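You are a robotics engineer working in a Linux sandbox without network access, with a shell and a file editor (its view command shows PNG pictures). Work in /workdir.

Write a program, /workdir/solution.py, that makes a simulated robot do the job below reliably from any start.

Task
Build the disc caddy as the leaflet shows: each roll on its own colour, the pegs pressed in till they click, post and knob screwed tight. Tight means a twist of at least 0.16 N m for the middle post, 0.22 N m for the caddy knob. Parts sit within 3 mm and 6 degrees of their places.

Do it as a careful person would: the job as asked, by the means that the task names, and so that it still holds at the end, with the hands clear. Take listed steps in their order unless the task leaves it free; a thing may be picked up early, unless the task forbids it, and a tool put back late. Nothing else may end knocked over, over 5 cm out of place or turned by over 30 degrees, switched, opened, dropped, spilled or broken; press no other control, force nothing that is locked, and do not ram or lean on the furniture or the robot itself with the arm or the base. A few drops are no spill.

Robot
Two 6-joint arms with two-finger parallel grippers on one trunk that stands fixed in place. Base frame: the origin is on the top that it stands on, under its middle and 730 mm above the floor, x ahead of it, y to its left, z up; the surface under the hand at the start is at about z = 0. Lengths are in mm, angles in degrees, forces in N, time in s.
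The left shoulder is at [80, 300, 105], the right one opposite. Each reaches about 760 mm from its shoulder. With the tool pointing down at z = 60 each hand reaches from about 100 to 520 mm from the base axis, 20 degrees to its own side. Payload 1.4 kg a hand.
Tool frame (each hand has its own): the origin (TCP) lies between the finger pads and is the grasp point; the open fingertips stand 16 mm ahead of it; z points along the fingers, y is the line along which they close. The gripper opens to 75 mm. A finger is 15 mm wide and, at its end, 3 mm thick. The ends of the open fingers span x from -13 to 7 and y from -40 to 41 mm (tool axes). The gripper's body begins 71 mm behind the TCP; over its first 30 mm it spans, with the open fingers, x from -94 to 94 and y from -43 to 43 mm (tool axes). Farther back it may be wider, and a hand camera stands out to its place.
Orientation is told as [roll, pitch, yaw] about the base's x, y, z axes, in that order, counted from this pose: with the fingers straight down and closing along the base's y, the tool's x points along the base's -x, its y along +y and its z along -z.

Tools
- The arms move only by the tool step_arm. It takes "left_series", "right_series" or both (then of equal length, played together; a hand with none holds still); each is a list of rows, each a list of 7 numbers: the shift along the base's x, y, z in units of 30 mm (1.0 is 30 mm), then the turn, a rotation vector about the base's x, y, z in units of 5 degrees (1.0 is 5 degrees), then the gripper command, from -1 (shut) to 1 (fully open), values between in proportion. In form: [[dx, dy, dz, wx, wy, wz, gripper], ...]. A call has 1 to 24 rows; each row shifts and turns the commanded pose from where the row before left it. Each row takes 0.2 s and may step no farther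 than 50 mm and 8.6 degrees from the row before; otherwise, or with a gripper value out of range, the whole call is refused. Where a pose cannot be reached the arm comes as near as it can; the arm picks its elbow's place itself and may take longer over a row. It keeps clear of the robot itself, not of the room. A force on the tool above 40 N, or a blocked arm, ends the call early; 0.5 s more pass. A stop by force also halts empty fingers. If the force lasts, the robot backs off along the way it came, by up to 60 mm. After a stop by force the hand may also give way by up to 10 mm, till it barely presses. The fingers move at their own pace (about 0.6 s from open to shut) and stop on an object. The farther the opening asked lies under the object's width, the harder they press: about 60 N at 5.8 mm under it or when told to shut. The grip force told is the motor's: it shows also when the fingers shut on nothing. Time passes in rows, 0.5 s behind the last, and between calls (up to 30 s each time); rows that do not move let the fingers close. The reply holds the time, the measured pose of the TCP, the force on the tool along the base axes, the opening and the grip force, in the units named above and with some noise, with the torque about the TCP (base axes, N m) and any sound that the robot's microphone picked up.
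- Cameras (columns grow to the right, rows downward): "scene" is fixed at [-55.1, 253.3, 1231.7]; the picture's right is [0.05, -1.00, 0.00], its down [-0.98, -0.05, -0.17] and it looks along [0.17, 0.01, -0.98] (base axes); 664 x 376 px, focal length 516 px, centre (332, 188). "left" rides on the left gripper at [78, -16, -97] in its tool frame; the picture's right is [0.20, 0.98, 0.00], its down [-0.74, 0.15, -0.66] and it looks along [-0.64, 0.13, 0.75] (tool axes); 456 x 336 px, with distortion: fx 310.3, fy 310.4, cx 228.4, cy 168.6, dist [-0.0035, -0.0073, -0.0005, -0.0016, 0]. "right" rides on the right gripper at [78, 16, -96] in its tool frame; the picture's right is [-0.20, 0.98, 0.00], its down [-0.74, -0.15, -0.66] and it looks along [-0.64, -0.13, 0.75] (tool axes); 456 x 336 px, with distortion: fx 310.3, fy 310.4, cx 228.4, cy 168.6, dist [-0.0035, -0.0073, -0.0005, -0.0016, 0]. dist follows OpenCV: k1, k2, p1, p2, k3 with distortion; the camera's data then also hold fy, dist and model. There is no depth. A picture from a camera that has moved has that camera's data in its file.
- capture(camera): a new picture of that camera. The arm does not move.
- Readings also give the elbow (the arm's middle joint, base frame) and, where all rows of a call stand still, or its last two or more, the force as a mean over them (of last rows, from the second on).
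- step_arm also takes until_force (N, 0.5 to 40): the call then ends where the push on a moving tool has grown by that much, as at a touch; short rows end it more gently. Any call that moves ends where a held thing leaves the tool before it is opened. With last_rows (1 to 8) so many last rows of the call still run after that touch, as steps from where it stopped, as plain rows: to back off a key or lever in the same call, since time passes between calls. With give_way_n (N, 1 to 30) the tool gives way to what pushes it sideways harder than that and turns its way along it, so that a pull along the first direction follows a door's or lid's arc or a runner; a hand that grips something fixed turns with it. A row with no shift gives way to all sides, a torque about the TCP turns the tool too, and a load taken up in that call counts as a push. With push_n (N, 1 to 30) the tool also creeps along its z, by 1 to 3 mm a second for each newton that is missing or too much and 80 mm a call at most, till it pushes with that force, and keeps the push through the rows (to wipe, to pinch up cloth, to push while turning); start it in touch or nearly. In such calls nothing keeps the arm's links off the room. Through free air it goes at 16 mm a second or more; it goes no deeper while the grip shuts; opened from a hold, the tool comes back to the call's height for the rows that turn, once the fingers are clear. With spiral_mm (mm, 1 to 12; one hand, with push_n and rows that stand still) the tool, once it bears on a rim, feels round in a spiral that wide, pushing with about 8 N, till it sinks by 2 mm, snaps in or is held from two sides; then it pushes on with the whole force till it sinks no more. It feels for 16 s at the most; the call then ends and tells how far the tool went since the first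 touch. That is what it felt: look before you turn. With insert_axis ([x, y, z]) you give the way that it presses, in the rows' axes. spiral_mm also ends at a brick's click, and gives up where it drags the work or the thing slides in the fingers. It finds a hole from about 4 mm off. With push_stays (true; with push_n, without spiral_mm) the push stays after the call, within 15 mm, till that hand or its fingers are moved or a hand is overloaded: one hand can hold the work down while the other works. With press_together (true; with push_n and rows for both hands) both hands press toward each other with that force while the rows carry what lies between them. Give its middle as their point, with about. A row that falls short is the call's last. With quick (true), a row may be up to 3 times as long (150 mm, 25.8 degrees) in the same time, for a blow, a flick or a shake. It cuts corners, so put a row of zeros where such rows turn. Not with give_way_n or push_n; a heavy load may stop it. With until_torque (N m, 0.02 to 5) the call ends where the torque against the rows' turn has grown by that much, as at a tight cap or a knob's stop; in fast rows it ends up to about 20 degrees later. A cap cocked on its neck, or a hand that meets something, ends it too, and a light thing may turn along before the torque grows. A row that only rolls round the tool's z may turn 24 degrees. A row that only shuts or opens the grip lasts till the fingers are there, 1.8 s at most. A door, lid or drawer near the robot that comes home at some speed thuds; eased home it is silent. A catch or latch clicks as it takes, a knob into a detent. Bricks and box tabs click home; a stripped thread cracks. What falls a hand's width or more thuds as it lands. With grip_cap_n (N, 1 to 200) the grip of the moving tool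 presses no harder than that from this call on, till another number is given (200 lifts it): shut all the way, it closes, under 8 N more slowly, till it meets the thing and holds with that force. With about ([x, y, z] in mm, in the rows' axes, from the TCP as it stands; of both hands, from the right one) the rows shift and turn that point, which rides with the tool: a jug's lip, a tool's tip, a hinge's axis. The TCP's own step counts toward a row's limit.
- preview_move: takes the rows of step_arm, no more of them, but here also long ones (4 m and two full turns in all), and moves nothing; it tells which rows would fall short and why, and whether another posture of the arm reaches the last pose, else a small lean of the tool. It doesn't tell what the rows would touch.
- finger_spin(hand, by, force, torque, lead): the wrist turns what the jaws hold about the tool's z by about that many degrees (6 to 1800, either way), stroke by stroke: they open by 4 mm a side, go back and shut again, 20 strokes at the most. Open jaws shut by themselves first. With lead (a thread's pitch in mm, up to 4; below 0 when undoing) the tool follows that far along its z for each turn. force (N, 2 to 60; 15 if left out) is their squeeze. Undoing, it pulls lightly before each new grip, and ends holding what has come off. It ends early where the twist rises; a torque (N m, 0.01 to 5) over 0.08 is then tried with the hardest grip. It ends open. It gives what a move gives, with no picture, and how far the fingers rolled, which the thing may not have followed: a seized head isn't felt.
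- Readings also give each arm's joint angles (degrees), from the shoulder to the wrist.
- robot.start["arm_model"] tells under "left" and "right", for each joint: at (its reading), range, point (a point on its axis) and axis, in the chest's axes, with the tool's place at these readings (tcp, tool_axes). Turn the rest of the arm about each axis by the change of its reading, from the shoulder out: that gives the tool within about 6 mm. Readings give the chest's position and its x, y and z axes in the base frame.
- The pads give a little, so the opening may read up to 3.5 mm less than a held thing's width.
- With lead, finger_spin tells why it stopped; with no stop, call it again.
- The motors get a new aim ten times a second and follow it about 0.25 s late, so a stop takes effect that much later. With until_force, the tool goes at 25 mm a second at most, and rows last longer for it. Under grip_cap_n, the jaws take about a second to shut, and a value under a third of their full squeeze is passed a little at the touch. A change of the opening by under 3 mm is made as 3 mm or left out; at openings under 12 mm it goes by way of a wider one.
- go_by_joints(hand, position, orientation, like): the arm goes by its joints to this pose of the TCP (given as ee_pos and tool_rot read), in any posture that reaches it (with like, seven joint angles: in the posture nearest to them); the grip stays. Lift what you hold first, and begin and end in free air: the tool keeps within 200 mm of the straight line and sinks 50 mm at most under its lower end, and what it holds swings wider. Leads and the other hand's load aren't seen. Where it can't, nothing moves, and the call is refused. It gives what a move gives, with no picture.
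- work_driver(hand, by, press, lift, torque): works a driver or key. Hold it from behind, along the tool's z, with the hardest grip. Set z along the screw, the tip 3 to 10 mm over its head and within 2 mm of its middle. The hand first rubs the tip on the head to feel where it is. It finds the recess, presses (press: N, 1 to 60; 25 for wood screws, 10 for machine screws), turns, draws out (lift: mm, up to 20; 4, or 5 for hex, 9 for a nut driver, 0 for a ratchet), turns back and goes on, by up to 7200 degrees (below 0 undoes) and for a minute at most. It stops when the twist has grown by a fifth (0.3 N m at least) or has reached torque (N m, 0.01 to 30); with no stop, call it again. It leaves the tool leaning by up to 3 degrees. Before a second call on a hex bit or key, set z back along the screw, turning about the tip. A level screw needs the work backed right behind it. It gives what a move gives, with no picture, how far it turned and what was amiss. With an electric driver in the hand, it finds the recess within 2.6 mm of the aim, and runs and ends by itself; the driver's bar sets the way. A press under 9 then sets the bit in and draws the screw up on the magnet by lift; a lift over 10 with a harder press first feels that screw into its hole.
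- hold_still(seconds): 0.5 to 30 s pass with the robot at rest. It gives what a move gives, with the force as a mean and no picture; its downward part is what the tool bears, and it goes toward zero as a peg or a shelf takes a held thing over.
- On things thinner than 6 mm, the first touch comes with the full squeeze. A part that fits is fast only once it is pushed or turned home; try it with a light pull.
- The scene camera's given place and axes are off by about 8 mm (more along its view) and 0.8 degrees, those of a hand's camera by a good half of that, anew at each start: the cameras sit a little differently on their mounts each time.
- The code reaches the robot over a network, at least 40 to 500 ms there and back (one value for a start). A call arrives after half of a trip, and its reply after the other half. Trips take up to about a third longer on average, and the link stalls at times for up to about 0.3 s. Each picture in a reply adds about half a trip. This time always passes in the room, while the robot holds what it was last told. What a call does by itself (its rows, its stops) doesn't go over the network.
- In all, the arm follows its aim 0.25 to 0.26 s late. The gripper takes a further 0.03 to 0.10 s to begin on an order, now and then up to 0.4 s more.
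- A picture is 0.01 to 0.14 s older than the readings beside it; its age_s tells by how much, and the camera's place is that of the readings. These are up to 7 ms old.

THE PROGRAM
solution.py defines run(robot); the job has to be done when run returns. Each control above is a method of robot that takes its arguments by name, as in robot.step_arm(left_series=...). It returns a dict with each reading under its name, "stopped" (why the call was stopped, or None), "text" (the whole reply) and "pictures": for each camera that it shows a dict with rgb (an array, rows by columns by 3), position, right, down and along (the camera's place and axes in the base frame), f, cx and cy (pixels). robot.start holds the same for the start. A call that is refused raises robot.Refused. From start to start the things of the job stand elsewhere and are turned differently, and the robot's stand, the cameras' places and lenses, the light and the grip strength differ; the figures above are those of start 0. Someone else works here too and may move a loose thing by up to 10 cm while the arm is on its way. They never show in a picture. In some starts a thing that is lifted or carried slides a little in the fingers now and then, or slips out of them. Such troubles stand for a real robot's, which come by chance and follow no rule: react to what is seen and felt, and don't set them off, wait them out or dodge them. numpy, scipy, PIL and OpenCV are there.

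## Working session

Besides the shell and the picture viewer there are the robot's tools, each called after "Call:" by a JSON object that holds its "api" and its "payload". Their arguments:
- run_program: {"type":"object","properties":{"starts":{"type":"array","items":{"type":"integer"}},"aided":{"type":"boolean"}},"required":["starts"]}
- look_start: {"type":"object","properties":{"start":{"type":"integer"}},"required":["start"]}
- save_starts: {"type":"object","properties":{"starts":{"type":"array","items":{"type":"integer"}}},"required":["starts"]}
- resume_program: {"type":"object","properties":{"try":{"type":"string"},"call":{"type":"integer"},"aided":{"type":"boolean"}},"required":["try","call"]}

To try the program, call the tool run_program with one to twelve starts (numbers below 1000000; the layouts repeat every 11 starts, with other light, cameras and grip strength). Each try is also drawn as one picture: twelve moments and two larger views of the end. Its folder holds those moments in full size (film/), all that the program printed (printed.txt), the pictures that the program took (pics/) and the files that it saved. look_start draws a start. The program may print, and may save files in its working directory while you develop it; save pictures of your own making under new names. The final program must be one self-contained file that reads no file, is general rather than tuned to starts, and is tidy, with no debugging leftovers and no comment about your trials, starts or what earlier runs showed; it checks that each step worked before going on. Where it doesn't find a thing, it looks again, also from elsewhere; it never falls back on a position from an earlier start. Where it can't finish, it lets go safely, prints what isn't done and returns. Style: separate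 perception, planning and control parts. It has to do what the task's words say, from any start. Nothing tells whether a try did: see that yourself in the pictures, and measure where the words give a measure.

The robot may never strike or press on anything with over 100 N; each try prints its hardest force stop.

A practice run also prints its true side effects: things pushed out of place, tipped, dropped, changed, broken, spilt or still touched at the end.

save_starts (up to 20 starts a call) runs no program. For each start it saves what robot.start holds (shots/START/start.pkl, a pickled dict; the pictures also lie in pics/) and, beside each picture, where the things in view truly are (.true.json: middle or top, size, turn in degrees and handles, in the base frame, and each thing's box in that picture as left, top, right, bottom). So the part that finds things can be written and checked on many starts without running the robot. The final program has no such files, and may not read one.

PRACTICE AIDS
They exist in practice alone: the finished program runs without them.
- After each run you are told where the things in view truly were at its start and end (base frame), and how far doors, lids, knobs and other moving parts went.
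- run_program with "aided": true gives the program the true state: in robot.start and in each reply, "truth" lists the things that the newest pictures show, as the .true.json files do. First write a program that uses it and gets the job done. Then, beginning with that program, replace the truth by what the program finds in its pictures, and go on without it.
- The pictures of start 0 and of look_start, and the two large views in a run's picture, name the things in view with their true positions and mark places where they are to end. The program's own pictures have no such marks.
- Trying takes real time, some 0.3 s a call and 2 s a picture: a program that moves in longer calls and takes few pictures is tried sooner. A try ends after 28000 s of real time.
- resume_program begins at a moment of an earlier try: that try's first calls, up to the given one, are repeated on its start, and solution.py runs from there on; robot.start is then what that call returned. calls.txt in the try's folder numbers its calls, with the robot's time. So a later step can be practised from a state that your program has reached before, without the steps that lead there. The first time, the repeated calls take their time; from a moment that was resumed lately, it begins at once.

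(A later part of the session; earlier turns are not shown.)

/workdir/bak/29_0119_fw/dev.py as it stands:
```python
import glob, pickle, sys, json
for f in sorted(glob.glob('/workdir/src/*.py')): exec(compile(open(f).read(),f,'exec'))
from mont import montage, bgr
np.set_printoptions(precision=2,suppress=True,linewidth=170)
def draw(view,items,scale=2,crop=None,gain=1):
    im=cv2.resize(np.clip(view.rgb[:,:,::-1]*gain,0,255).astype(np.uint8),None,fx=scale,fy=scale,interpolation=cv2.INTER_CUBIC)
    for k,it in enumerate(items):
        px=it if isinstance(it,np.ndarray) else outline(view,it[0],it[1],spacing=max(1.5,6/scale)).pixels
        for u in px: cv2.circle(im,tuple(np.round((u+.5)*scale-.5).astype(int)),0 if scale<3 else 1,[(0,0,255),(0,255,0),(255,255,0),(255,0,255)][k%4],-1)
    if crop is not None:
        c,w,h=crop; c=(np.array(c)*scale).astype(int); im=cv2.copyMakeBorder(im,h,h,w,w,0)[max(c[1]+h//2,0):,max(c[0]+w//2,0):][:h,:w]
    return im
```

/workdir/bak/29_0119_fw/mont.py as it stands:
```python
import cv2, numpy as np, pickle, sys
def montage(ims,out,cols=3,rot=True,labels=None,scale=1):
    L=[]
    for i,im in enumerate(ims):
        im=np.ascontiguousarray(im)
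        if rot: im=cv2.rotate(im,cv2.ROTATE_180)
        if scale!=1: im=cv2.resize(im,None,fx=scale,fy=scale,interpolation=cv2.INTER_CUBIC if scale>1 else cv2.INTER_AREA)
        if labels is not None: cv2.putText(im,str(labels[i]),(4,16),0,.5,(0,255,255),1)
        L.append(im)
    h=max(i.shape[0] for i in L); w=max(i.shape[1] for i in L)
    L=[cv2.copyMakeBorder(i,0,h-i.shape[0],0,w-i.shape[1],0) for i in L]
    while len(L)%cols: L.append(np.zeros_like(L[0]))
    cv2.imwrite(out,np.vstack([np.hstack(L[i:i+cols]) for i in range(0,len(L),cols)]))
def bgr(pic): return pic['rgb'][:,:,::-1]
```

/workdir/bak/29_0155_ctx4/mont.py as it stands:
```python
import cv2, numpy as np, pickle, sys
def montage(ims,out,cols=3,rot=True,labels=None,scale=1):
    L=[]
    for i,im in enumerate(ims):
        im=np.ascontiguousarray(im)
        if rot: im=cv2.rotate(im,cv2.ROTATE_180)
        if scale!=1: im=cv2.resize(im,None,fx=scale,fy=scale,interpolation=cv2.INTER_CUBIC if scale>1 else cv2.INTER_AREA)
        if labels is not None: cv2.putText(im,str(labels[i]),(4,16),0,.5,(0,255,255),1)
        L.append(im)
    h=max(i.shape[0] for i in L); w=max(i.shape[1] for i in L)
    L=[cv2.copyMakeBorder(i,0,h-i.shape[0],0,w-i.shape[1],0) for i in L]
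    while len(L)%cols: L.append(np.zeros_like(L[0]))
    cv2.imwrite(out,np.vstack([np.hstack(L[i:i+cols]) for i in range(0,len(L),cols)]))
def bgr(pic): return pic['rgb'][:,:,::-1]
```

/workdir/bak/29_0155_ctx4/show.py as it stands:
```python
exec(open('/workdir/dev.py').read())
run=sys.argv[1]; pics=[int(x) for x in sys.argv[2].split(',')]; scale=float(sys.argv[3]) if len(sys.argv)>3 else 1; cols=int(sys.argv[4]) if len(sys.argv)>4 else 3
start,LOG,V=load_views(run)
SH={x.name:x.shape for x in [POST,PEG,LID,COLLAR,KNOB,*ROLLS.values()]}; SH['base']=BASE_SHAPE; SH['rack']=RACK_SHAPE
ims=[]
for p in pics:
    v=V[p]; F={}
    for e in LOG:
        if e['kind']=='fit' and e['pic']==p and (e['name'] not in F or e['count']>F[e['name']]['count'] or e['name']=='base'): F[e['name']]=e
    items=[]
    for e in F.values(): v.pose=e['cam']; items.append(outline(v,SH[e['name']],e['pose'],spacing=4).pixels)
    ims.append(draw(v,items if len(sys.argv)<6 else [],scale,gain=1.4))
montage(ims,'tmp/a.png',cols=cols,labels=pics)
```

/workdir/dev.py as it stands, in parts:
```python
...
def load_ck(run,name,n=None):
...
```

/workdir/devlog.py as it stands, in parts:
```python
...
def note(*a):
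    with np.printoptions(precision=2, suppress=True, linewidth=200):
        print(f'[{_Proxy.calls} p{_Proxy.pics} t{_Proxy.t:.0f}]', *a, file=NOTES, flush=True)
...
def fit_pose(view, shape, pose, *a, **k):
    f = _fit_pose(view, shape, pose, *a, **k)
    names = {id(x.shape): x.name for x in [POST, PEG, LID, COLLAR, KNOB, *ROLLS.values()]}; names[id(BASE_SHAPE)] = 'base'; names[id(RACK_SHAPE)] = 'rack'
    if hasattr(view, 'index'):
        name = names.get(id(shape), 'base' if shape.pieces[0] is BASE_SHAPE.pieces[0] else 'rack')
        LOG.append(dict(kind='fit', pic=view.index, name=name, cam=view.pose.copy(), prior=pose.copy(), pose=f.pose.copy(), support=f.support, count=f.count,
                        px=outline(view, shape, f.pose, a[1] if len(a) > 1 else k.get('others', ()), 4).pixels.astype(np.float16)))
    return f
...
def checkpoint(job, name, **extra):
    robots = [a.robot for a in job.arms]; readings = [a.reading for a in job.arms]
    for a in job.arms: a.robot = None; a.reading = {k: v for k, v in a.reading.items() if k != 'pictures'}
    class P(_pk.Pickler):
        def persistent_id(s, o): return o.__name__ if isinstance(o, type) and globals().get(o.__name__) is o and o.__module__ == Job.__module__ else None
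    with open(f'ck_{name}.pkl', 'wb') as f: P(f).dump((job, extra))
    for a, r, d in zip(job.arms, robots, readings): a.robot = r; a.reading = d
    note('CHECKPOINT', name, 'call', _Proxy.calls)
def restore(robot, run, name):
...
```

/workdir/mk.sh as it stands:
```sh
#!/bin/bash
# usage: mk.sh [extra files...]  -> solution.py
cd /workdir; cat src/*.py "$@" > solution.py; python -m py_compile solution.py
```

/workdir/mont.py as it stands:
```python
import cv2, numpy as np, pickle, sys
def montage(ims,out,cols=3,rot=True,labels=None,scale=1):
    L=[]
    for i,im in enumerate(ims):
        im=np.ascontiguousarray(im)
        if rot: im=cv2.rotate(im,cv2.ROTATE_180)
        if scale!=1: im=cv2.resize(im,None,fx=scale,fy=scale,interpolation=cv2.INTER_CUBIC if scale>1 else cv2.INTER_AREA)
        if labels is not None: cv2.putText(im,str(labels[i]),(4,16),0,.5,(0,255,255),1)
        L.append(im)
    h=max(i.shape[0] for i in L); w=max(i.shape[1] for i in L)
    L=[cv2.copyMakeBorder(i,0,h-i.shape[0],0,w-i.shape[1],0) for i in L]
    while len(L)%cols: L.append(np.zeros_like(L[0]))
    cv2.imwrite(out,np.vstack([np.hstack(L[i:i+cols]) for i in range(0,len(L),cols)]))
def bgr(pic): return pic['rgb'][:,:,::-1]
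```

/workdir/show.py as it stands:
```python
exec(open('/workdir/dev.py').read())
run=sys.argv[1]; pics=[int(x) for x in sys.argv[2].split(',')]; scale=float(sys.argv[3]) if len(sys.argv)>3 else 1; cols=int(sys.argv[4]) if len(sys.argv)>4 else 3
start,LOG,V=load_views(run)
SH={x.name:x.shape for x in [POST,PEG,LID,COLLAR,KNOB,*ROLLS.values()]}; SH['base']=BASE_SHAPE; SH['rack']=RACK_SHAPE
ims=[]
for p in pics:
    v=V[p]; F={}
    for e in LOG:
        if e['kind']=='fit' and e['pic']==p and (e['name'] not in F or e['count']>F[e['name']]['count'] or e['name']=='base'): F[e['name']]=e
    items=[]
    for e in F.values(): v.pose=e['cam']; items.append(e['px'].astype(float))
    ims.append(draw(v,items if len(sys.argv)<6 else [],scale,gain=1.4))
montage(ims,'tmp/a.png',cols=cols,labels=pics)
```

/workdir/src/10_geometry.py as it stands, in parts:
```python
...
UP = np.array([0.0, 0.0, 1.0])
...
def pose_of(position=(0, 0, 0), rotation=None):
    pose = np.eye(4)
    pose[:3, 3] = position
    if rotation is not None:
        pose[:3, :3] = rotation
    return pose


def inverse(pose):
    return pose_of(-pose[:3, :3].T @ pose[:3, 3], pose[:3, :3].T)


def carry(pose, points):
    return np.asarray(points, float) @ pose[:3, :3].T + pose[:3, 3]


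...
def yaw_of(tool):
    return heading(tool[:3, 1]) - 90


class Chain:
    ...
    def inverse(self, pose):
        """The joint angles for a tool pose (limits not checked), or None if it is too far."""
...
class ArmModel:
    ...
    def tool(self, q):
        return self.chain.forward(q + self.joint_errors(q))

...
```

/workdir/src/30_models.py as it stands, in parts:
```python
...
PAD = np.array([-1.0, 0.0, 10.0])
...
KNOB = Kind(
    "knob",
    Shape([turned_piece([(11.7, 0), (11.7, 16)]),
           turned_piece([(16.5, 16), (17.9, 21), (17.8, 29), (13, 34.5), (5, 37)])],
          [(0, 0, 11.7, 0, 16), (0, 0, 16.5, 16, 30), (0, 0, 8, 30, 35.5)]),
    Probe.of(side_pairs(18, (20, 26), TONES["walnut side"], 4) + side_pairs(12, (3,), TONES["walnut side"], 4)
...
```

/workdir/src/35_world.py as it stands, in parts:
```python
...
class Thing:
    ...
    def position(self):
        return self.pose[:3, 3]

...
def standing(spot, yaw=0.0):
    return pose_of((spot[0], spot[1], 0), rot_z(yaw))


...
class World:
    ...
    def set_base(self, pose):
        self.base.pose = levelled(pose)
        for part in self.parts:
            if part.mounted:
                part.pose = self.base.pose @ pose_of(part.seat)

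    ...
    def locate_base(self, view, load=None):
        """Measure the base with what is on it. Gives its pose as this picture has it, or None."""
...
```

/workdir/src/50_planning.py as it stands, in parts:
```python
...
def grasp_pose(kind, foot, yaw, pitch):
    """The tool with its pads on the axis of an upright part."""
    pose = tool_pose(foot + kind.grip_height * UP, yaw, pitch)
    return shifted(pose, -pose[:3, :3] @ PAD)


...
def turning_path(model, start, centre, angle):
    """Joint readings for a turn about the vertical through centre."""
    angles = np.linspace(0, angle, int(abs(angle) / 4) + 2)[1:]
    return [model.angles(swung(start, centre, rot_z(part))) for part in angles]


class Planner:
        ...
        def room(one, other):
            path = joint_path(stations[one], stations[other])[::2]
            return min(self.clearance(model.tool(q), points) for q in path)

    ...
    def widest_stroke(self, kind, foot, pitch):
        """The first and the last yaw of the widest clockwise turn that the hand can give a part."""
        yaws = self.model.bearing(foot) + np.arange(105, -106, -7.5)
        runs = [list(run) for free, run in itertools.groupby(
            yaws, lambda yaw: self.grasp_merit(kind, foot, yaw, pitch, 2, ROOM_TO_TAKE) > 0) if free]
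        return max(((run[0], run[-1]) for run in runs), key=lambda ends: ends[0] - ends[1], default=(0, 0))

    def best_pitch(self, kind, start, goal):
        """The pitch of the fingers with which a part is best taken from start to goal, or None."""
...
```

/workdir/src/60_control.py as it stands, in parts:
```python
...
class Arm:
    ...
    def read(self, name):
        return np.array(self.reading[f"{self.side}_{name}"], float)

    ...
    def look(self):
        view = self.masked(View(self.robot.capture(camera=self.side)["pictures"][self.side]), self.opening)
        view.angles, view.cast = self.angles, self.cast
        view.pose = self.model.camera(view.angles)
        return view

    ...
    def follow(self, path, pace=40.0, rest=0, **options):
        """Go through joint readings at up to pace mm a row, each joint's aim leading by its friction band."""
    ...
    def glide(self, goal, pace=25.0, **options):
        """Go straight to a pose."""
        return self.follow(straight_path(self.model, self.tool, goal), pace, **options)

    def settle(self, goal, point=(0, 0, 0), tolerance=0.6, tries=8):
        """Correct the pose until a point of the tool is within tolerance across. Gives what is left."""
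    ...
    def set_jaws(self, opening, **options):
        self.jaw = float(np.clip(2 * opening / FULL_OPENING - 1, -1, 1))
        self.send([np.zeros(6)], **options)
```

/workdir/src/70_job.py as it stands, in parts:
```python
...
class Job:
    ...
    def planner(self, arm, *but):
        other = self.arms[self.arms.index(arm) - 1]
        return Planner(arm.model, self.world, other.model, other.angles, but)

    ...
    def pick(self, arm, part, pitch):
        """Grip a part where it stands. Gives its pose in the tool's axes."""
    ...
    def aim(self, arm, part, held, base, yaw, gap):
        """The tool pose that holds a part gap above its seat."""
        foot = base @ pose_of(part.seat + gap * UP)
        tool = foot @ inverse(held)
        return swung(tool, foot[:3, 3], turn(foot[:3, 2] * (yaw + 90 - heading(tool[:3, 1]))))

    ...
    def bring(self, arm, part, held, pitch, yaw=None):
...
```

```bash
cd /workdir && grep -vE "  settle" runs/025_start1/notes.txt | cut -c1-150 | tail -70
```

```text
[0 p0 t0] ===== lid
[0 p0 t0] pitch merits lid [34.   34.   32.88 33.92]
[3 p1 t887] locate lid [-2.36 -1.33 -0.75] 0.98 206 0.67
[6 p2 t891] locate lid [ 2.12 -0.88 -2.36] 0.97 298 0.66
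[8 p3 t893] locate lid [ 0.23 -0.07 -2.74] 0.99 277 0.52
[8 p3 t893] grasp miss [-0.56  1.08  1.28] [ 0.35  0.03 -0.02]
[10 p3 t896] opening 39.3 49.5 held [ 4.33  0.32 23.95] [ 4.29 -0.11 23.87]
[14 p4 t902] held lid [-0.36  0.25 -0.23 -0.27  0.09  0.01] 0.89 193
[14 p4 t902] base [ 4.33 -0.12  1.34 -0.14 -0.64 -0.45] 0.93 229
[14 p4 t902] align miss [  2.75  -0.67 -44.67] [0.3  2.55 0.43]
[16 p5 t904] held lid [-0.17  0.07  0.24 -0.04 -0.01  0.  ] 0.87 190
[16 p5 t904] base [-1.61  0.33  0.98 -0.12 -0.23  0.03] 0.84 451
[16 p5 t904] align miss [ 0.66  0.53 -2.55] [0.03 0.37 0.12]
[17 p5 t905] settled 0.140595637633901 [-0.06  0.13 54.4   1.  ]
[17 p5 t905] pitch 20 twist 0.0
[17 p5 t905] CHECKPOINT over_lid call 17
[18 p5 t907] down 49 [-0.83 -1.27 47.26] [ 1.6 -0.4  1.9] 39.3
[19 p5 t908] down 45 [ 0.51 -0.67 45.15] [ 1.3 -0.3 -0.2] 39.3
[20 p5 t909] down 36 [ 0.95 -0.18 35.76] [ 2.3 -0.7 -0.2] 39.3
[21 p5 t910] down 26 [ 0.84 -0.52 27.24] [ 1.7 -0.6 -0.3] 39.3
[22 p5 t912] down 16 [ 0.98 -0.34 15.2 ] [1.8 0.9 0.6] 39.3
[23 p5 t913] down 6 [ 0.58 -0.68  5.17] [1.6 0.6 0. ] 39.3
[24 p5 t915] down 2 [ 0.77 -0.62  1.55] [-0.5 -0.3 -1. ] 39.3
[25 p5 t916] down -2 [ 1.14  0.26 -2.72] [ 0.5 -0.7 -0.7] 39.3
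[26 p5 t917] down -4 [ 0.75  0.03 -4.34] [ 1.5 -0.5  1.2] 39.3
[27 p6 t917] held lid [ 0.17 -0.07 -0.18  0.04  0.06 -0.  ] 0.92 162
[29 p6 t919] open [ 0.54 -0.01 -3.62] [ 0.  -0.4 -0.7] 48.3
[30 p7 t919] base [-0.04  0.19 -0.22 -0.08 -0.44 -0.02] 0.68 749
[30 p7 t919] seated [ 0.51 -0.18 -2.76  0.26  0.47  0.  ] 0.9324324324324325
[30 p7 t919] ===== collar
[30 p7 t919] pitch merits collar [22.64 22.33 23.   22.05]
[34 p8 t926] locate collar [-2.3   2.15 -0.14] 0.97 37 0.55
[37 p9 t930] locate collar [ 1.78 -1.11  0.05] 0.8 65 0.38
[39 p10 t932] locate collar [-0.12  1.72 -0.74] 0.79 68 0.42
[39 p10 t932] grasp miss [-0.64  0.35 -0.02] [ 0.04 -0.12 -0.3 ]
[40 p10 t933] opening 23.6 49.6 held [ 3.43 -0.17 20.12] [ 3.   -0.16 19.17]
[44 p11 t939] held collar [-0.64  0.06 -0.67 -0.01  0.07  0.  ] 0.74 39
[44 p11 t939] base [ 0.65  0.52 -2.73 -0.17 -0.1   0.15] 0.75 286
[44 p11 t939] align miss [ -2.38   0.04 -46.25] [-0.22  1.95 -0.45]
[46 p12 t941] held collar [-0.09  0.06  0.11  0.    0.    0.  ] 0.77 40
[46 p12 t941] base [ 2.16  0.42 -2.77  0.11 -1.25 -0.48] 0.62 498
[46 p12 t941] align miss [ 1.1  -1.67 -0.71] [ 0.26 -1.64  0.15]
[49 p12 t944] settled 0.42957724034381317 [ 0.29 -0.31 29.04  1.  ]
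[49 p12 t944] pitch 20 twist 0.0
[49 p12 t944] CHECKPOINT over_collar call 49
[50 p12 t946] down 23 [ 0.8  -0.34 21.83] [ 0.4 -0.6 -0.5] 23.6
[51 p12 t947] down 19 [ 0.75 -0.11 19.11] [1.1 1.3 0.7] 23.6
[52 p12 t948] down 10 [ 0.44 -0.81 10.23] [ 1.5 -0.1  1. ] 23.6
[53 p12 t950] down 2 [ 0.74 -0.29  2.8 ] [ 1.4 -0.5  1. ] 23.6
[54 p12 t951] down -2 [ 0.67 -0.5   1.13] [1.2 0.7 3.7] 23.6
[55 p12 t952] down -4 [ 1.12 -0.44  1.05] [ 0.4 -1.5  7.3] 23.6
[56 p13 t952] held collar [ 0.43 -0.07  0.56 -0.   -0.16  0.  ] 0.64 9
[58 p13 t954] open [ 0.99 -0.74 -0.37] [ 0.8 -0.4  3.5] 33.4
[59 p14 t954] base [-1.7  -0.65 -0.51 -0.04 -0.99  0.33] 0.69 680
[59 p14 t954] seated [ 0.25  0.38 -1.4  -0.06 -0.04  0.  ] 0.9166666666666666
[61 p14 t957] CHECKPOINT collar call 61
[61 p14 t957] real 88.46640753746033 cpu 5.686212193
```

```bash
cd /workdir && python show.py 025_start1 3,5,7,11,12,14 1.4 3
```

```text
(no output)
```

```bash
cd /workdir && cat t22.py; cat devba.py | head -60
```

```text
exec(open('/workdir/devba.py').read())
_,LOG,V=load_views('013_start1')
F={e['pic']:e for e in LOG if e['kind']=='fit' and e['name']=='base'}
ids=[1,2,3,4]; views=[V[i] for i in ids]; poses=[inverse(F[min(i,3)]['pose'] if i<4 else levelled(F[3]['pose']))@V[i].pose for i in ids]
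def shape(D): return Shape([turned_piece([(D['r'],D['foot']),(D['r'],D['top'])]),turned_piece([(D['r'],D['top'])]),turned_piece([(D['r'],D['fer'])]),turned_piece([(4,D['top']),(4,D["rod"]-1.5),(2.8,D["rod"])])],[(0,0,D['r'],D['foot'],D['top']),(0,0,4,D['top'],D['rod'])])
B=Shape([BASE_SHAPE.pieces[0]]+BASE_SHAPE.pieces[2:],BASE_SHAPE.cylinders)
poses[3]=nudged(poses[3],np.array([2.4,-2.5,-.3,-.35,-.26,-.2]))
D=solve(views,lambda D,i:(poses[i],1,[(shape(D),standing((D['x'],D['y']))),(B,np.eye(4))]),dict(x=0,y=0,r=14,foot=27,top=119,fer=43.5,rod=171),dict(x=2,y=2,r=.3,foot=5,top=5,fer=5,rod=5),(5,4,3,2,2),nuis=(2,2,2,.5,.5,.5))
print(solve.N)
montage([draw(v,[(shape(D),standing((D['x'],D['y']))),(B,np.eye(4))],2,crop=(v.project(np.array([0,0,90])),200,660),gain=1.8) for v in views],'tmp/a.png',cols=4)
exec(open('/workdir/dev.py').read())
CH={h:Chain(h) for h in('left','right')}
def read_tool(r,h): return pose_of(r[h+'_ee_pos'],Rotation.from_euler('xyz',r[h+'_tool_rot'],degrees=True).as_matrix()@TOOL_DOWN)
def mount_of(start,h): return inverse(read_tool(start,h))@told_camera_pose(start['pictures'][h])
def hulldist(view,piece,pose,px):
    p=view.project(carry(pose,piece.points)); ring=cv2.convexHull(p.astype(np.float32),returnPoints=False).ravel()
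    a=p[ring]; e=np.roll(a,-1,0)-a; ok=np.linalg.norm(e,axis=1)>.02; a=a[ok]; n=unit(e[ok][:,::-1]*[1,-1])
    return (px@n.T-(a*n).sum(1)).max(1)
def measure(view,shape,pose,reach,others=()):
    l=outline(view,shape,pose,others,spacing=2.5); g,s=nearest_edges(view,l,reach); ok=s>6
    px=l.pixels+l.normals*g[:,None]
    return [(k,px[ok&(l.piece==k)]) for k in np.unique(l.piece[ok])]
def resid(view,shape,pose,m): return np.concatenate([hulldist(view,shape.pieces[k],pose,px) for k,px in m]) if m else np.zeros(0)
def true_tool(h,q,th):
    ch=CH[h]; return ch.forward(q+th[:6]+np.r_[0,th[6:10],0]*(ch.weight_torques(q)-[0,0,0,0,0,0]))
def true_cam(h,q,th,mount): return true_tool(h,q,th)@nudged(mount,th[10:16])
def solve(views,build,D,sig,reaches,nuis=(.3,.3,.3,.1,.1,.1),verbose=True,w0=.15):
    """build(D,i)->(campose,focal scale,[(shape,pose)]); D dict, sig dict of prior sigmas"""
    D=dict(D); D0=dict(D); names=list(sig); n=len(names); N=[np.zeros(6) for v in views]; f0=[v.focal.copy() for v in views]
    def setup(i,DD,dn):
        cp,fs,items=build(DD,i); views[i].pose=nudged(cp,dn); views[i].focal=f0[i]*fs; return items
    for reach in reaches:
        H=np.zeros((n+6*len(views),)*2); b=np.zeros(len(H)); allr=[]
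        for i,v in enumerate(views):
            items=setup(i,D,N[i]); M=[measure(v,s,p,reach) for s,p in items]
            def f(DD,dn): 
                it=setup(i,DD,dn); return np.concatenate([resid(v,s,p,m) for (s,p),m in zip(it,M)])
            r=f(D,N[i]); allr.append(r)
            J=np.array([(f(dict(D,**{k:D[k]+.02}),N[i])-r)/.02 for k in names]+[(f(D,N[i]+e*.02)-r)/.02 for e in np.eye(6)]).T
            w=w0/.09/(1+(r/(reach/4))**2); ix=np.r_[:n,n+6*i:n+6*i+6]
            H[np.ix_(ix,ix)]+=J.T@(J*w[:,None]); b[ix]-=J.T@(w*r)
        pr=np.r_[[sig[k] for k in names],np.ravel(np.broadcast_to(nuis,(len(views),6)))]**-2.; cur=np.r_[[D[k]-D0[k] for k in names],np.ravel(N)]
        x=np.linalg.solve(H+np.diag(pr),b-pr*cur); sd=np.sqrt(np.diag(np.linalg.inv(H+np.diag(pr))))
        for k,d in zip(names,x): D[k]+=d
        N=[a+d for a,d in zip(N,x[n:].reshape(-1,6))]
    for i in range(len(views)): setup(i,D,N[i])
    if verbose: print(' '.join(f'{k}={D[k]:.2f}({s:.2f})' for k,s in zip(names,sd)),'| med',np.median(abs(np.concatenate(allr))).round(3),'nuis',np.std(N,0))
    solve.N=np.array(N)
    return D
```

View /workdir/tmp/a.png

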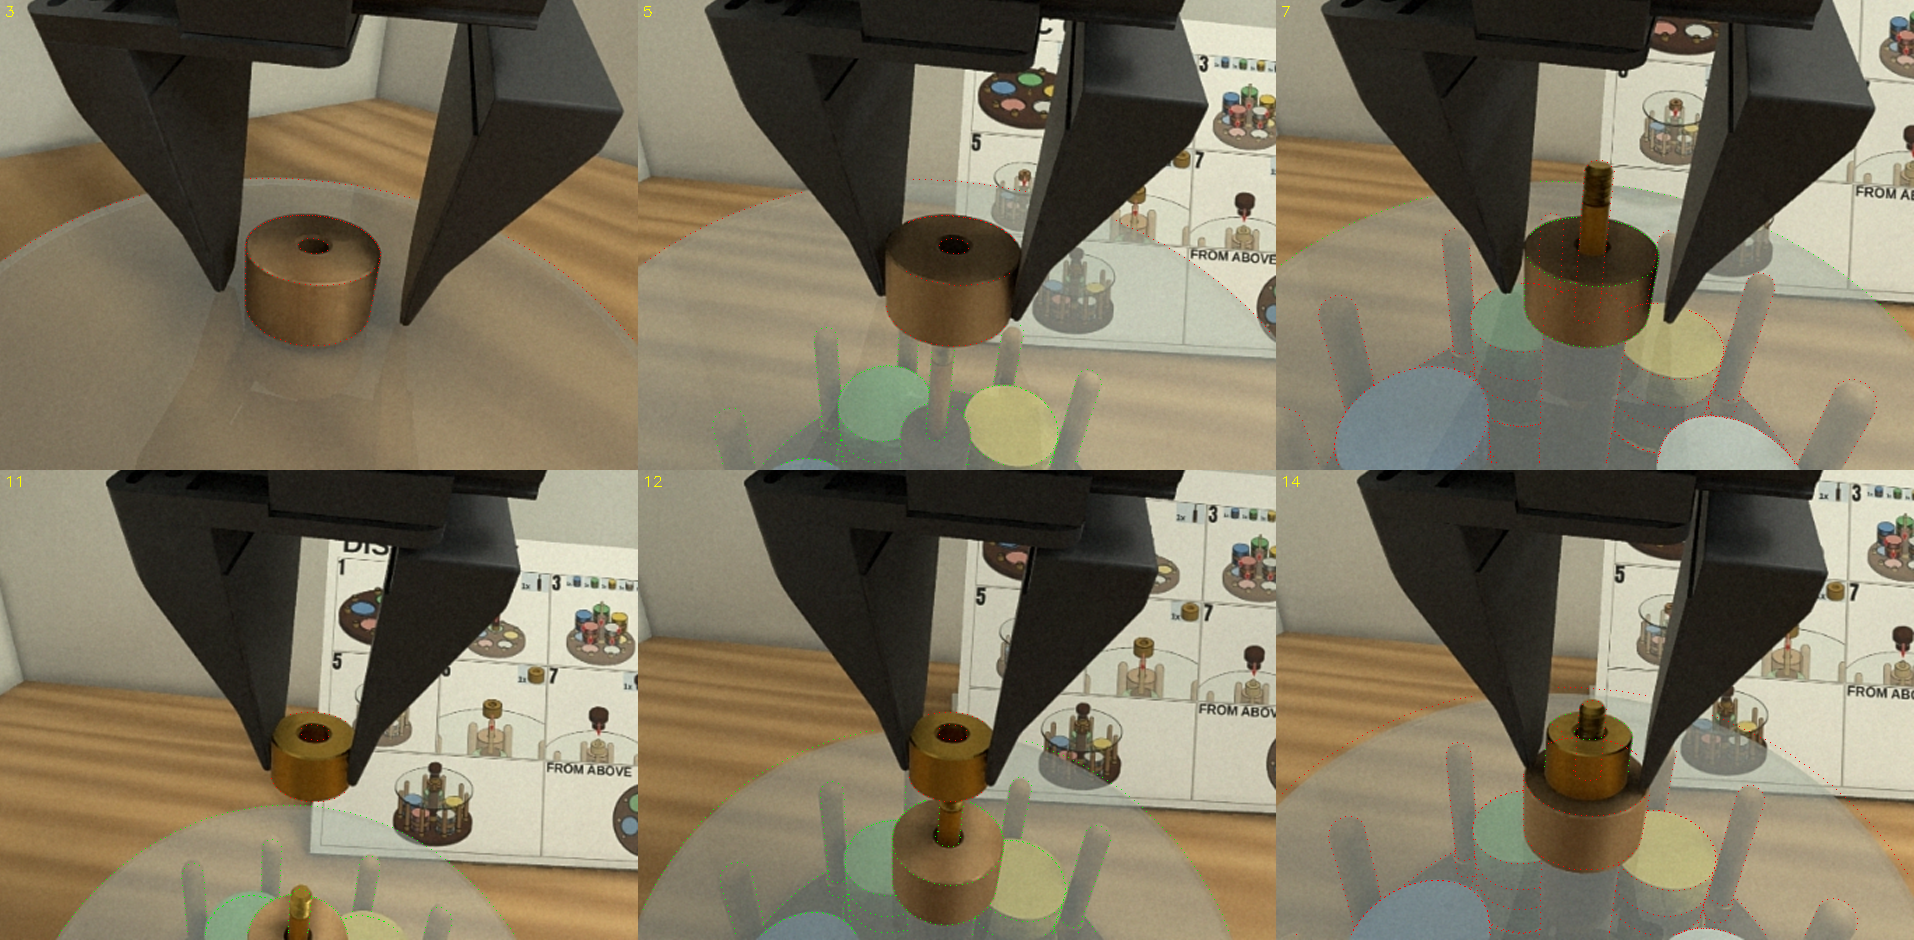

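```bash
cd /workdir && cat > t31.py <<'E'
exec(open('/workdir/dev.py').read())
job,_=load_ck('025_start1','collar'); L,R=job.arms; w=job.world
w.room.leaflet_foot[:]=2000
for b in [(271,271),(248,312),(283,427),(322,357),(283,153),(260,47)]:
    w.set_base(standing(b)); w.room.left=b[1]+480; pl=job.planner(L,w.knob); foot=np.r_[b,162]
    print(b,[(p,round(np.subtract(*pl.widest_stroke(KNOB,foot,p)))) for p in (8,12,16,20,24,28,34,40,48)])
E
python t31.py
```

```text
(271, 271) [(8, 0), (12, 60), (16, 90), (20, 105), (24, 105), (28, 105), (34, 105), (40, 105), (48, 105)]
(248, 312) [(8, 0), (12, 15), (16, 60), (20, 90), (24, 90), (28, 90), (34, 90), (40, 90), (48, 90)]
(283, 427) [(8, 0), (12, 75), (16, 105), (20, 105), (24, 120), (28, 120), (34, 120), (40, 120), (48, 120)]
(322, 357) [(8, 0), (12, 75), (16, 105), (20, 120), (24, 120), (28, 120), (34, 120), (40, 120), (48, 120)]
(283, 153) [(8, 0), (12, 75), (16, 105), (20, 120), (24, 120), (28, 120), (34, 120), (40, 120), (48, 120)]
(260, 47) [(8, 0), (12, 60), (16, 90), (20, 105), (24, 120), (28, 120), (34, 135), (40, 135), (48, 135)]
```

```bash
cd /workdir && sed -n '/^def run/,/^# ---- dev/p' runs/013_start1/solution.py | head -24; grep -v "stops so far" runs/013_start1/notes.txt | cut -c1-220 | head -24
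```

```text
def run(robot):
    job,x=restore(robot,'012_start1','post'); L,R=job.arms; w=job.world; part=w.post
    L.send([[0,0,10,0,0,0]]*1); L.set_jaws(60); part.mounted=True; w.set_base(w.base.pose)
    L.follow(job.planner(L).upright_path(L.tool,L.tool[2,3],215),20); L.set_jaws(75)
    c=w.base.position
    for yaw,d,p in ((-70,130,10),(-20,110,20),(40,120,15),(80,150,20)):
        pose=job.planner(L).overhead(c-polar(d,yaw),yaw,p)
        if pose is None: note('none'); continue
        job.go(L,pose); v=L.look(); w.locate_base(v)
    checkpoint(job,'on')
    part.mounted=False; part.pose=w.base.pose@pose_of((0,0,28))
    held=job.pick2(L,part)
    for i in range(12):
        r=robot.finger_spin(hand='left',by=360,force=30,torque=0.3,lead=1.25); L.reading=r
        note('spin',L.tool[:3,3],L.read('ft_force'),L.read('wrist_torque'),L.opening); w.locate(L.look(),part,3)
        if i==4: break
def pick2(self,arm,part):
    kind=part.kind; yaw=arm.model.bearing(part.position)
    arm.set_jaws(44); g=grasp_pose(kind,part.position,yaw,0); self.go(arm,g); arm.settle(g,PAD)
    self.world.locate(arm.look(),part,3)
Job.pick2=pick2


# ---- development log (not part of the final program)
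[7 p1 t136] base [-0.08  1.38  0.49  0.17 -0.04  0.38] 0.83 387
[10 p2 t140] base [ 0.31 -1.68  0.41 -0.02 -0.19 -0.37] 0.76 174
[13 p3 t144] base [ 1.33 -1.42  1.54 -0.23 -0.47 -0.25] 0.81 414
[13 p3 t144] none
[13 p3 t144] CHECKPOINT on call 13
[17 p3 t151]   settle [ 0.74 -0.22 -1.02] 0.18
[18 p3 t152]   settle [0.14 0.13 0.57] 0.26
[19 p4 t152] locate post [-4.61  1.75  0.13] 0.91 220 0.23
[20 p4 t209]   ! finger_spin the arm has no room for the strokes ['fingers rolled: 112.0', 'strokes: 4', 'stopped: the arm has no room for the strokes']
[20 p4 t209] spin [271.57 277.23 122.16] [ 0.1  0.5 -1. ] [-0.01 -0.01  0.  ] 75.0
[21 p5 t209] locate post [-0.75  2.54 -0.45] 0.89 188 0.26
[22 p5 t272]   ! finger_spin None ['fingers rolled: 3.0', 'strokes: 3']
[22 p5 t272] spin [271.53 272.76 103.47] [ 1.5 -0.1  0.7] [-0.04  0.    0.01] 75.0
[23 p6 t272] locate post [ 0.14 -1.25 -0.32] 0.93 226 0.33
[24 p6 t335]   ! finger_spin None ['fingers rolled: 3.0', 'strokes: 3']
[24 p6 t335] spin [265.96 264.83 114.34] [-2.1  1.9 -1. ] [ 0.04 -0.01  0.06] 74.8
[25 p7 t335] locate post [-0.24  0.05 -0.55] 0.9 205 0.28
[26 p7 t338]   ! finger_spin the grip shut on nothing ['fingers rolled: 0.0', 'strokes: 0', 'stopped: the grip shut on nothing']
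[26 p7 t338] spin [256.55 261.99 112.89] [-3.   0.5 -3.1] [ 0.08 -0.06  0.01] 3.6
[27 p8 t338] locate post [-0.05  1.23 -0.36] 0.93 164 0.22
[28 p8 t340]   ! finger_spin the jaws are shut, and hold nothing ['fingers rolled: 0.0', 'strokes: 0', 'stopped: the jaws are shut, and hold nothing']
[28 p8 t340] spin [256.65 261.58 112.89] [ 0.5 -0.5 -0.5] [0.01 0.05 0.01] 0.0
[29 p9 t340] locate post [ 0.29 -0.44 -0.4 ] 0.92 167 0.23
[29 p9 t340] real 122.2641384601593 cpu 1.274706495
```

```bash
cd /workdir && sed -n '/^def run/,/^# ---- dev/p' runs/012_start1/solution.py | head -22; grep -v "stops so far" runs/012_start1/notes.txt | cut -c1-200 | tail -16
```

```text
def run(robot):
    job,_=restore(robot,'010_start1','survey'); L,R=job.arms; w=job.world
    part=w.post; seat=carry(w.base.pose,part.seat)
    pitch=job.planner(L,part).best_pitch(POST,part.position,seat)
    held=job.pick(L,part,pitch)
    held,base,yaw=job.bring(L,part,held,pitch,L.model.bearing(seat)+40)
    checkpoint(job,'post',held=held,base=base,yaw=yaw)
    def st(tag): note(tag,(inverse(base@pose_of(part.seat))@L.tool@held)[:3,3],L.read('ft_force'),L.read('wrist_torque'),L.opening)
    for i in range(12):
        L.send([[0,0,-1.5,0,0,0],np.zeros(6)]); st('down')
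    L.look()
    for i in range(5):
        t=L.tool; c=carry(t,held[:3,3])
        L.follow([L.model.angles(swung(t,c,rot_z(-a))) for a in (5,10,15)],10,rest=1); st('turn')
    L.look()


# ---- development log (not part of the final program)
def run(robot):
    t0 = _time.time()
    try: _run(_Proxy(robot))
    except Exception: note(_tb.format_exc()); print(_tb.format_exc()[-700:])
[24 p5 t109] down [ 0.14 -1.08 14.14] [-0.6 -0.3  0.9] [-0.01  0.07 -0.01] 27.0
[25 p5 t110] down [ 0.32 -0.51 13.35] [1.2 0.1 0.8] [-0.02  0.08 -0.05] 27.0
[26 p5 t111] down [ 0.54 -0.57 10.56] [ 0.8  1.  -0.3] [ 0.02  0.06 -0.03] 27.0
[27 p5 t112] down [ 0.52 -0.44  9.76] [0.9 0.2 0. ] [-0.02  0.06 -0.04] 27.0
[28 p5 t113] down [ 0.97 -0.52  7.18] [ 0.7  0.3 -0.9] [0.01 0.04 0.01] 27.0
[29 p5 t114] down [3.08 0.49 6.14] [1.  0.  0.3] [-0.2  -0.12 -0.01] 27.0
[30 p5 t115] down [2.96 0.32 6.15] [ 0.9 -0.6  1.2] [-0.03  0.14  0.02] 27.0
[31 p5 t116] down [3.2  0.54 6.05] [ 0.8 -0.6  3.1] [-0.08  0.1   0.  ] 27.0
[32 p5 t117] down [3.33 0.15 6.09] [-0.1 -0.1  3.7] [-0.01  0.21  0.01] 27.0
[33 p5 t118] down [3.9  0.1  6.04] [-0.1 -0.8  4.1] [0.1  0.15 0.01] 26.8
[35 p6 t120] turn [ 4.38 -1.32  5.97] [-0.9 -0.2  5.7] [-0.05  0.21  0.04] 26.8
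[36 p6 t122] turn [ 3.82 -2.24  6.2 ] [-2.2 -2.5  3.1] [ 0.26 -0.15  0.08] 26.8
[37 p6 t124] turn [ 2.91 -3.34  6.04] [-2.  -2.1  4.3] [0.25 0.09 0.  ] 26.8
[38 p6 t126] turn [ 1.88 -3.77  5.88] [-4.1 -3.   2.5] [ 0.39 -0.5   0.05] 26.8
[39 p6 t128] turn [ 0.19 -3.73  5.83] [-3.3 -3.3  2.7] [ 0.4  -0.16  0.03] 27.0
[40 p7 t128] real 43.55247902870178 cpu 1.630282497
```

```bash
cd /workdir && cat > x3.py <<'E'
def run(robot):
    job,x=restore(robot,'025_start1','collar'); L,R=job.arms; w=job.world; part=w.knob; kind=KNOB
    seat=carry(w.base.pose,part.seat)
    pitch=job.planner(L,part).best_pitch(part.kind,part.position,seat)
    held=job.pick(L,part,pitch)
    y0,y1=job.planner(L).widest_stroke(kind,seat+13*UP,pitch)
    held,base,yaw=job.bring(L,part,held,pitch,y0-10); note('pitch',pitch,y0,y1)
    def st(tag):
        p=(inverse(base@pose_of(part.seat))@L.tool@held)[:3,3]; note(tag,p,round(yaw_of(L.tool)),L.read('ft_force'),L.read('wrist_torque'),L.opening); return p[2]
    for gap in (8,5,2,0):
        L.glide(job.aim(L,part,held,base,yaw,gap),8,rest=1); st(f'down {gap}')
    L.look()
    c=carry(L.tool,held[:3,3])
    L.follow(turning_path(L.model,L.tool,c,y1-yaw),until_torque=.15); st('turned')
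    z=st('z'); part.pose=base@pose_of(part.seat+z*UP)
    L.set_jaws(48); st('open')
    y0,y1=job.planner(L,part).widest_stroke(kind,part.position,pitch); note(y0,y1)
    for i in range(30):
        L.follow(turning_path(L.model,L.tool,part.position,(y0-yaw_of(L.tool)+180)%360-180))
        if i%3==0:
            v=L.look(); b=w.locate_base(v,part); part.pose=b@pose_of((0,0,part.position[2]))
            f=fit_pose(v,part.shape,part.pose,[.5,.5,3,.1,.1,.01]); note('knob',(inverse(b)@f.pose)[:3,3],f.support); part.pose=f.pose
        g=grasp_pose(kind,part.position,y0,pitch); L.settle(g,PAD,.9,3); c=part.position
        L.set_jaws(0,grip_cap_n=15)
        stopped=L.follow(turning_path(L.model,L.tool,c,y1-y0),until_torque=0.15); st('turned')
        if stopped: break
        L.set_jaws(48)
    checkpoint(job,'snug',c=c,y0=y0,y1=y1,pitch=pitch)
    w.locate_base(L.look())
E
./mk.sh x3.py devlog.py; tail -1 runs/025_start1/calls.txt
```

```text
615 957.0 s step_arm
```

Call:
{"api": "resume_program", "payload": {"try": "025_start1", "call": 615}}

```text
start 1: the program ran to its end; ended at 1244 s after 139 calls; force stops 0; side effects: caddy knob is still touched; picture: runs/026_start1/film.png
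truly, at the start (base frame, mm): caddy base middle [271.0, 271.0, 18.0], turned -95.0 degrees; disc roll middle [274.0, -3.0, 24.0], turned 86.0 degrees; disc roll middle [100.0, 146.0, 24.0], turned 88.0 degrees; disc roll middle [259.0, 116.0, 24.0], turned 91.0 degrees; disc roll middle [122.0, 42.0, 24.0], turned 100.0 degrees; disc roll middle [364.0, 59.0, 24.0], turned 64.0 degrees; caddy lid middle [434.0, 539.0, 13.0], turned 82.0 degrees; brass collar middle [376.0, -11.0, 8.0], turned 64.0 degrees; guide peg middle [171.0, 600.0, 48.0], turned 96.0 degrees; guide peg middle [175.0, 561.0, 48.0], turned 96.0 degrees; guide peg middle [179.0, 521.0, 48.0], turned 96.0 degrees; guide peg middle [183.0, 481.0, 48.0], turned 96.0 degrees; guide peg middle [187.0, 441.0, 48.0], turned 96.0 degrees; guide peg middle [219.0, 605.0, 48.0], turned 96.0 degrees; guide peg middle [223.0, 565.0, 48.0], turned 96.0 degrees; guide peg middle [227.0, 526.0, 48.0], turned 96.0 degrees
truly, at the end (base frame, mm): caddy base middle [270.0, 271.0, 18.0], turned -95.0 degrees; disc roll middle [212.0, 276.0, 46.0], turned 7.0 degrees; disc roll middle [247.0, 218.0, 46.0], turned 49.0 degrees; disc roll middle [314.0, 232.0, 46.0], turned 129.0 degrees; disc roll middle [320.0, 301.0, 46.0], turned 166.0 degrees; disc roll middle [257.0, 327.0, 46.0], turned -129.0 degrees; caddy lid middle [270.0, 271.0, 127.0], turned 34.0 degrees; brass collar middle [271.0, 271.0, 148.0], turned 95.0 degrees; guide peg middle [350.0, 234.0, 65.0], turned 27.0 degrees; guide peg middle [260.0, 184.0, 65.0], turned -31.0 degrees; guide peg middle [184.0, 254.0, 64.0], turned -54.0 degrees; guide peg middle [228.0, 348.0, 64.0], turned 14.0 degrees; guide peg middle [331.0, 336.0, 64.0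], turned 3.0 degrees; guide peg middle [319.0, 197.0, 64.0], turned 10.0 degrees; guide peg middle [215.0, 202.0, 65.0], turned 11.0 degrees; guide peg middle [188.0, 303.0, 64.0], turned -58.0 degrees
```

```bash
cd /workdir && grep -vE "  settle" runs/026_start1/notes.txt | cut -c1-190 | tail -70
```

```text
[0 p0 t0] pitch merits knob [36.67 36.67 33.78 36.67]
[3 p1 t962] locate knob [-2.93 -1.74  0.47] 0.96 49 0.55
[6 p2 t966] locate knob [0.74 1.49 2.05] 0.83 88 0.55
[8 p3 t968] locate knob [-0.36 -0.14  2.26] 0.81 92 0.48
[8 p3 t968] grasp miss [ 0.24 -2.12  7.1 ] [-0.87 -0.29  0.22]
[11 p4 t970] locate knob [-1.07 -0.91  2.73] 0.81 92 0.48
[11 p4 t970] grasp miss [-1.06 -0.22 -0.85] [ 0.38  0.39 -0.08]
[13 p4 t972] opening 34.0 49.2 held [ 7.32 -0.07 35.26] [ 7.39  0.17 35.33]
[17 p5 t979] held knob [ 0.41 -0.1  -0.15  0.11 -0.29 -0.  ] 0.88 73
[17 p5 t979] base [ 0.75  1.17 -2.05 -0.22 -0.1   0.02] 0.88 178
[17 p5 t979] align miss [ -5.61   3.95 -44.7 ] [ 0.99 10.68 -0.13]
[19 p6 t981] held knob [-0.01 -0.2  -0.04  0.14 -0.2  -0.01] 0.89 74
[19 p6 t981] base [-0.51  1.63 -3.19  0.5  -0.66 -0.18] 0.74 445
[19 p6 t981] align miss [-1.4  -3.02 -2.3 ] [ 0.38 -0.63 -0.65]
[22 p6 t984] settled 0.214343220664466 [-0.12  0.18 13.05  1.  ]
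[22 p6 t984] pitch 20 37.92340579793701 -52.07659420206299
[23 p6 t985] down 8 [-0.26 -0.31  9.9 ] 28 [ 4.  -1.5  6.1] [ 0.48  0.46 -0.04] 33.8
[24 p6 t986] down 5 [ 0.2  -0.48  9.79] 28 [ 1.4 -1.8  9.1] [ 0.31  0.27 -0.03] 33.9
[25 p6 t988] down 2 [ 0.45 -0.91  9.22] 28 [-0.2 -2.5 12.6] [ 0.25  0.23 -0.05] 33.9
[26 p6 t989] down 0 [ 0.99 -1.42  6.98] 28 [-1.9 -2.8 16.6] [0.27 0.17 0.02] 33.9
[28 p7 t994] turned [ 1.18 -1.75  5.93] -50 [-3.9  0.3 12.9] [-0.38  0.16  0.09] 34.2
[28 p7 t994] z [ 1.18 -1.75  5.93] -50 [-3.9  0.3 12.9] [-0.38  0.16  0.09] 34.2
[29 p7 t995] open [ 0.33  2.32 -9.92] -51 [0.  0.1 2.5] [-0.04  0.12  0.07] 48.1
[29 p7 t995] 45.73140346457958 -59.26859653542042
[31 p8 t998] base [-0.75 -0.51 -2.26  0.75 -0.73 -0.09] 0.64 558
[31 p8 t998] knob [  0.19  -0.59 158.34] 0.3697478991596639
[34 p8 t1006] turned [-0.92 -0.68 -0.13] -58 [-3.2 -0.7 -0.6] [ 0.01 -0.04  0.11] 34.9
[38 p8 t1018] turned [-1.69 -0.97 -0.72] -59 [-2.7 -1.1 -0.6] [0.04 0.   0.08] 34.8
[44 p8 t1031] turned [-1.53 -0.   -0.13] -59 [-0.9 -0.8  0.1] [ 0.14 -0.08  0.1 ] 34.8
[47 p9 t1035] base [ 0.41  0.08 -2.22  0.75 -0.74 -0.16] 0.68 505
[47 p9 t1035] knob [  0.27  -0.5  158.36] 0.38596491228070173
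[49 p9 t1042] turned [-1.27 -0.67 -1.4 ] -58 [-0.9 -0.7 -0.3] [0.05 0.   0.08] 34.8
[55 p9 t1055] turned [-1.27 -0.66  0.85] -59 [ 0.2 -0.5  0.1] [0.05 0.01 0.06] 34.9
[62 p9 t1069] turned [-1.42 -0.93 -1.37] -59 [-1.4 -1.5 -0.3] [0.06 0.02 0.11] 34.9
[65 p10 t1073] base [-0.15  0.08 -2.48  0.66 -0.69  0.14] 0.64 474
[65 p10 t1073] knob [  0.28  -0.56 158.48] 0.40350877192982454
[68 p10 t1081] turned [-1.29 -0.99 -0.62] -59 [-2.  -1.1  1.3] [ 0.01 -0.03  0.1 ] 34.8
[73 p10 t1093] turned [-1.67  0.15 -0.67] -59 [-1.5 -0.4  0. ] [ 0.07 -0.04  0.11] 34.6
[78 p10 t1106] turned [-1.29 -1.65 -0.44] -59 [-1.3 -1.7 -0.1] [0.05 0.03 0.1 ] 34.8
[81 p11 t1110] base [ 0.02  0.33 -2.38  0.74 -0.72 -0.15] 0.66 486
[81 p11 t1110] knob [  0.34  -0.57 158.54] 0.415929203539823
[84 p11 t1118] turned [-1.32 -0.25 -0.33] -59 [-3.  -1.4  0.4] [ 0.07 -0.03  0.07] 34.9
[89 p11 t1130] turned [-0.92 -0.67  0.25] -58 [-1.9 -1.3  0. ] [ 0.06 -0.17  0.06] 34.9
[94 p11 t1143] turned [-1.1  -0.5  -0.53] -59 [-1.9 -1.9  0. ] [ 0.11 -0.15  0.04] 34.8
[97 p12 t1147] base [-0.4  -0.38 -2.43  0.69 -0.67  0.18] 0.66 498
[97 p12 t1147] knob [  0.34  -0.63 158.63] 0.4298245614035088
[100 p12 t1155] turned [-1.47 -1.13  0.14] -59 [-2.3 -0.3  0.2] [-0.06 -0.02  0.09] 34.6
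[105 p12 t1167] turned [-1.26 -0.5  -0.96] -59 [-1.3 -1.8 -0.5] [0.13 0.02 0.05] 34.8
[110 p12 t1180] turned [-1.35 -1.97 -0.42] -58 [-0.8 -0.1  0.2] [ 0.1  -0.12  0.07] 34.9
[113 p13 t1184] base [ 0.23  0.81 -2.8   0.71 -0.63 -0.01] 0.64 432
[113 p13 t1184] knob [  0.19  -0.64 158.8 ] 0.5087719298245614
[116 p13 t1193] turned [-1.29 -0.58 -1.32] -59 [-1.8 -1.8 -0.3] [ 0.12 -0.21  0.07] 34.9
[123 p13 t1207] turned [-1.44 -1.6  -0.77] -58 [-0.5 -1.   1.2] [0.02 0.08 0.1 ] 34.9
[128 p13 t1219] turned [-1.   -1.44 -1.01] -59 [-1.6 -1.6  0.9] [0.08 0.02 0.13] 34.6
[131 p14 t1224] base [ 0.05 -0.26 -2.55  0.73 -0.68 -0.01] 0.63 444
[131 p14 t1224] knob [  0.19  -0.66 160.23] 0.808695652173913
[134 p14 t1232] turned [-0.98 -0.53  0.17] -59 [-1.  -1.5 -0.2] [0.05 0.04 0.07] 34.6
[138 p14 t1244]   ! step_arm ['stopped in row 15 (left hand): the torque grew by the amount asked; the commanded pose is now the measured one']
[138 p14 t1244] turned [-1.24 -0.19 -0.03] -58 [-0.6 -0.2  0.3] [-0.01 -0.04 -0.11] 34.9
[138 p14 t1244] CHECKPOINT snug call 138
[139 p15 t1244] base [-1.37 -3.53 -0.11 -0.5  -0.34  0.1 ] 0.71 511
[139 p15 t1244] real 427.4622690677643 cpu 4.463305395
```

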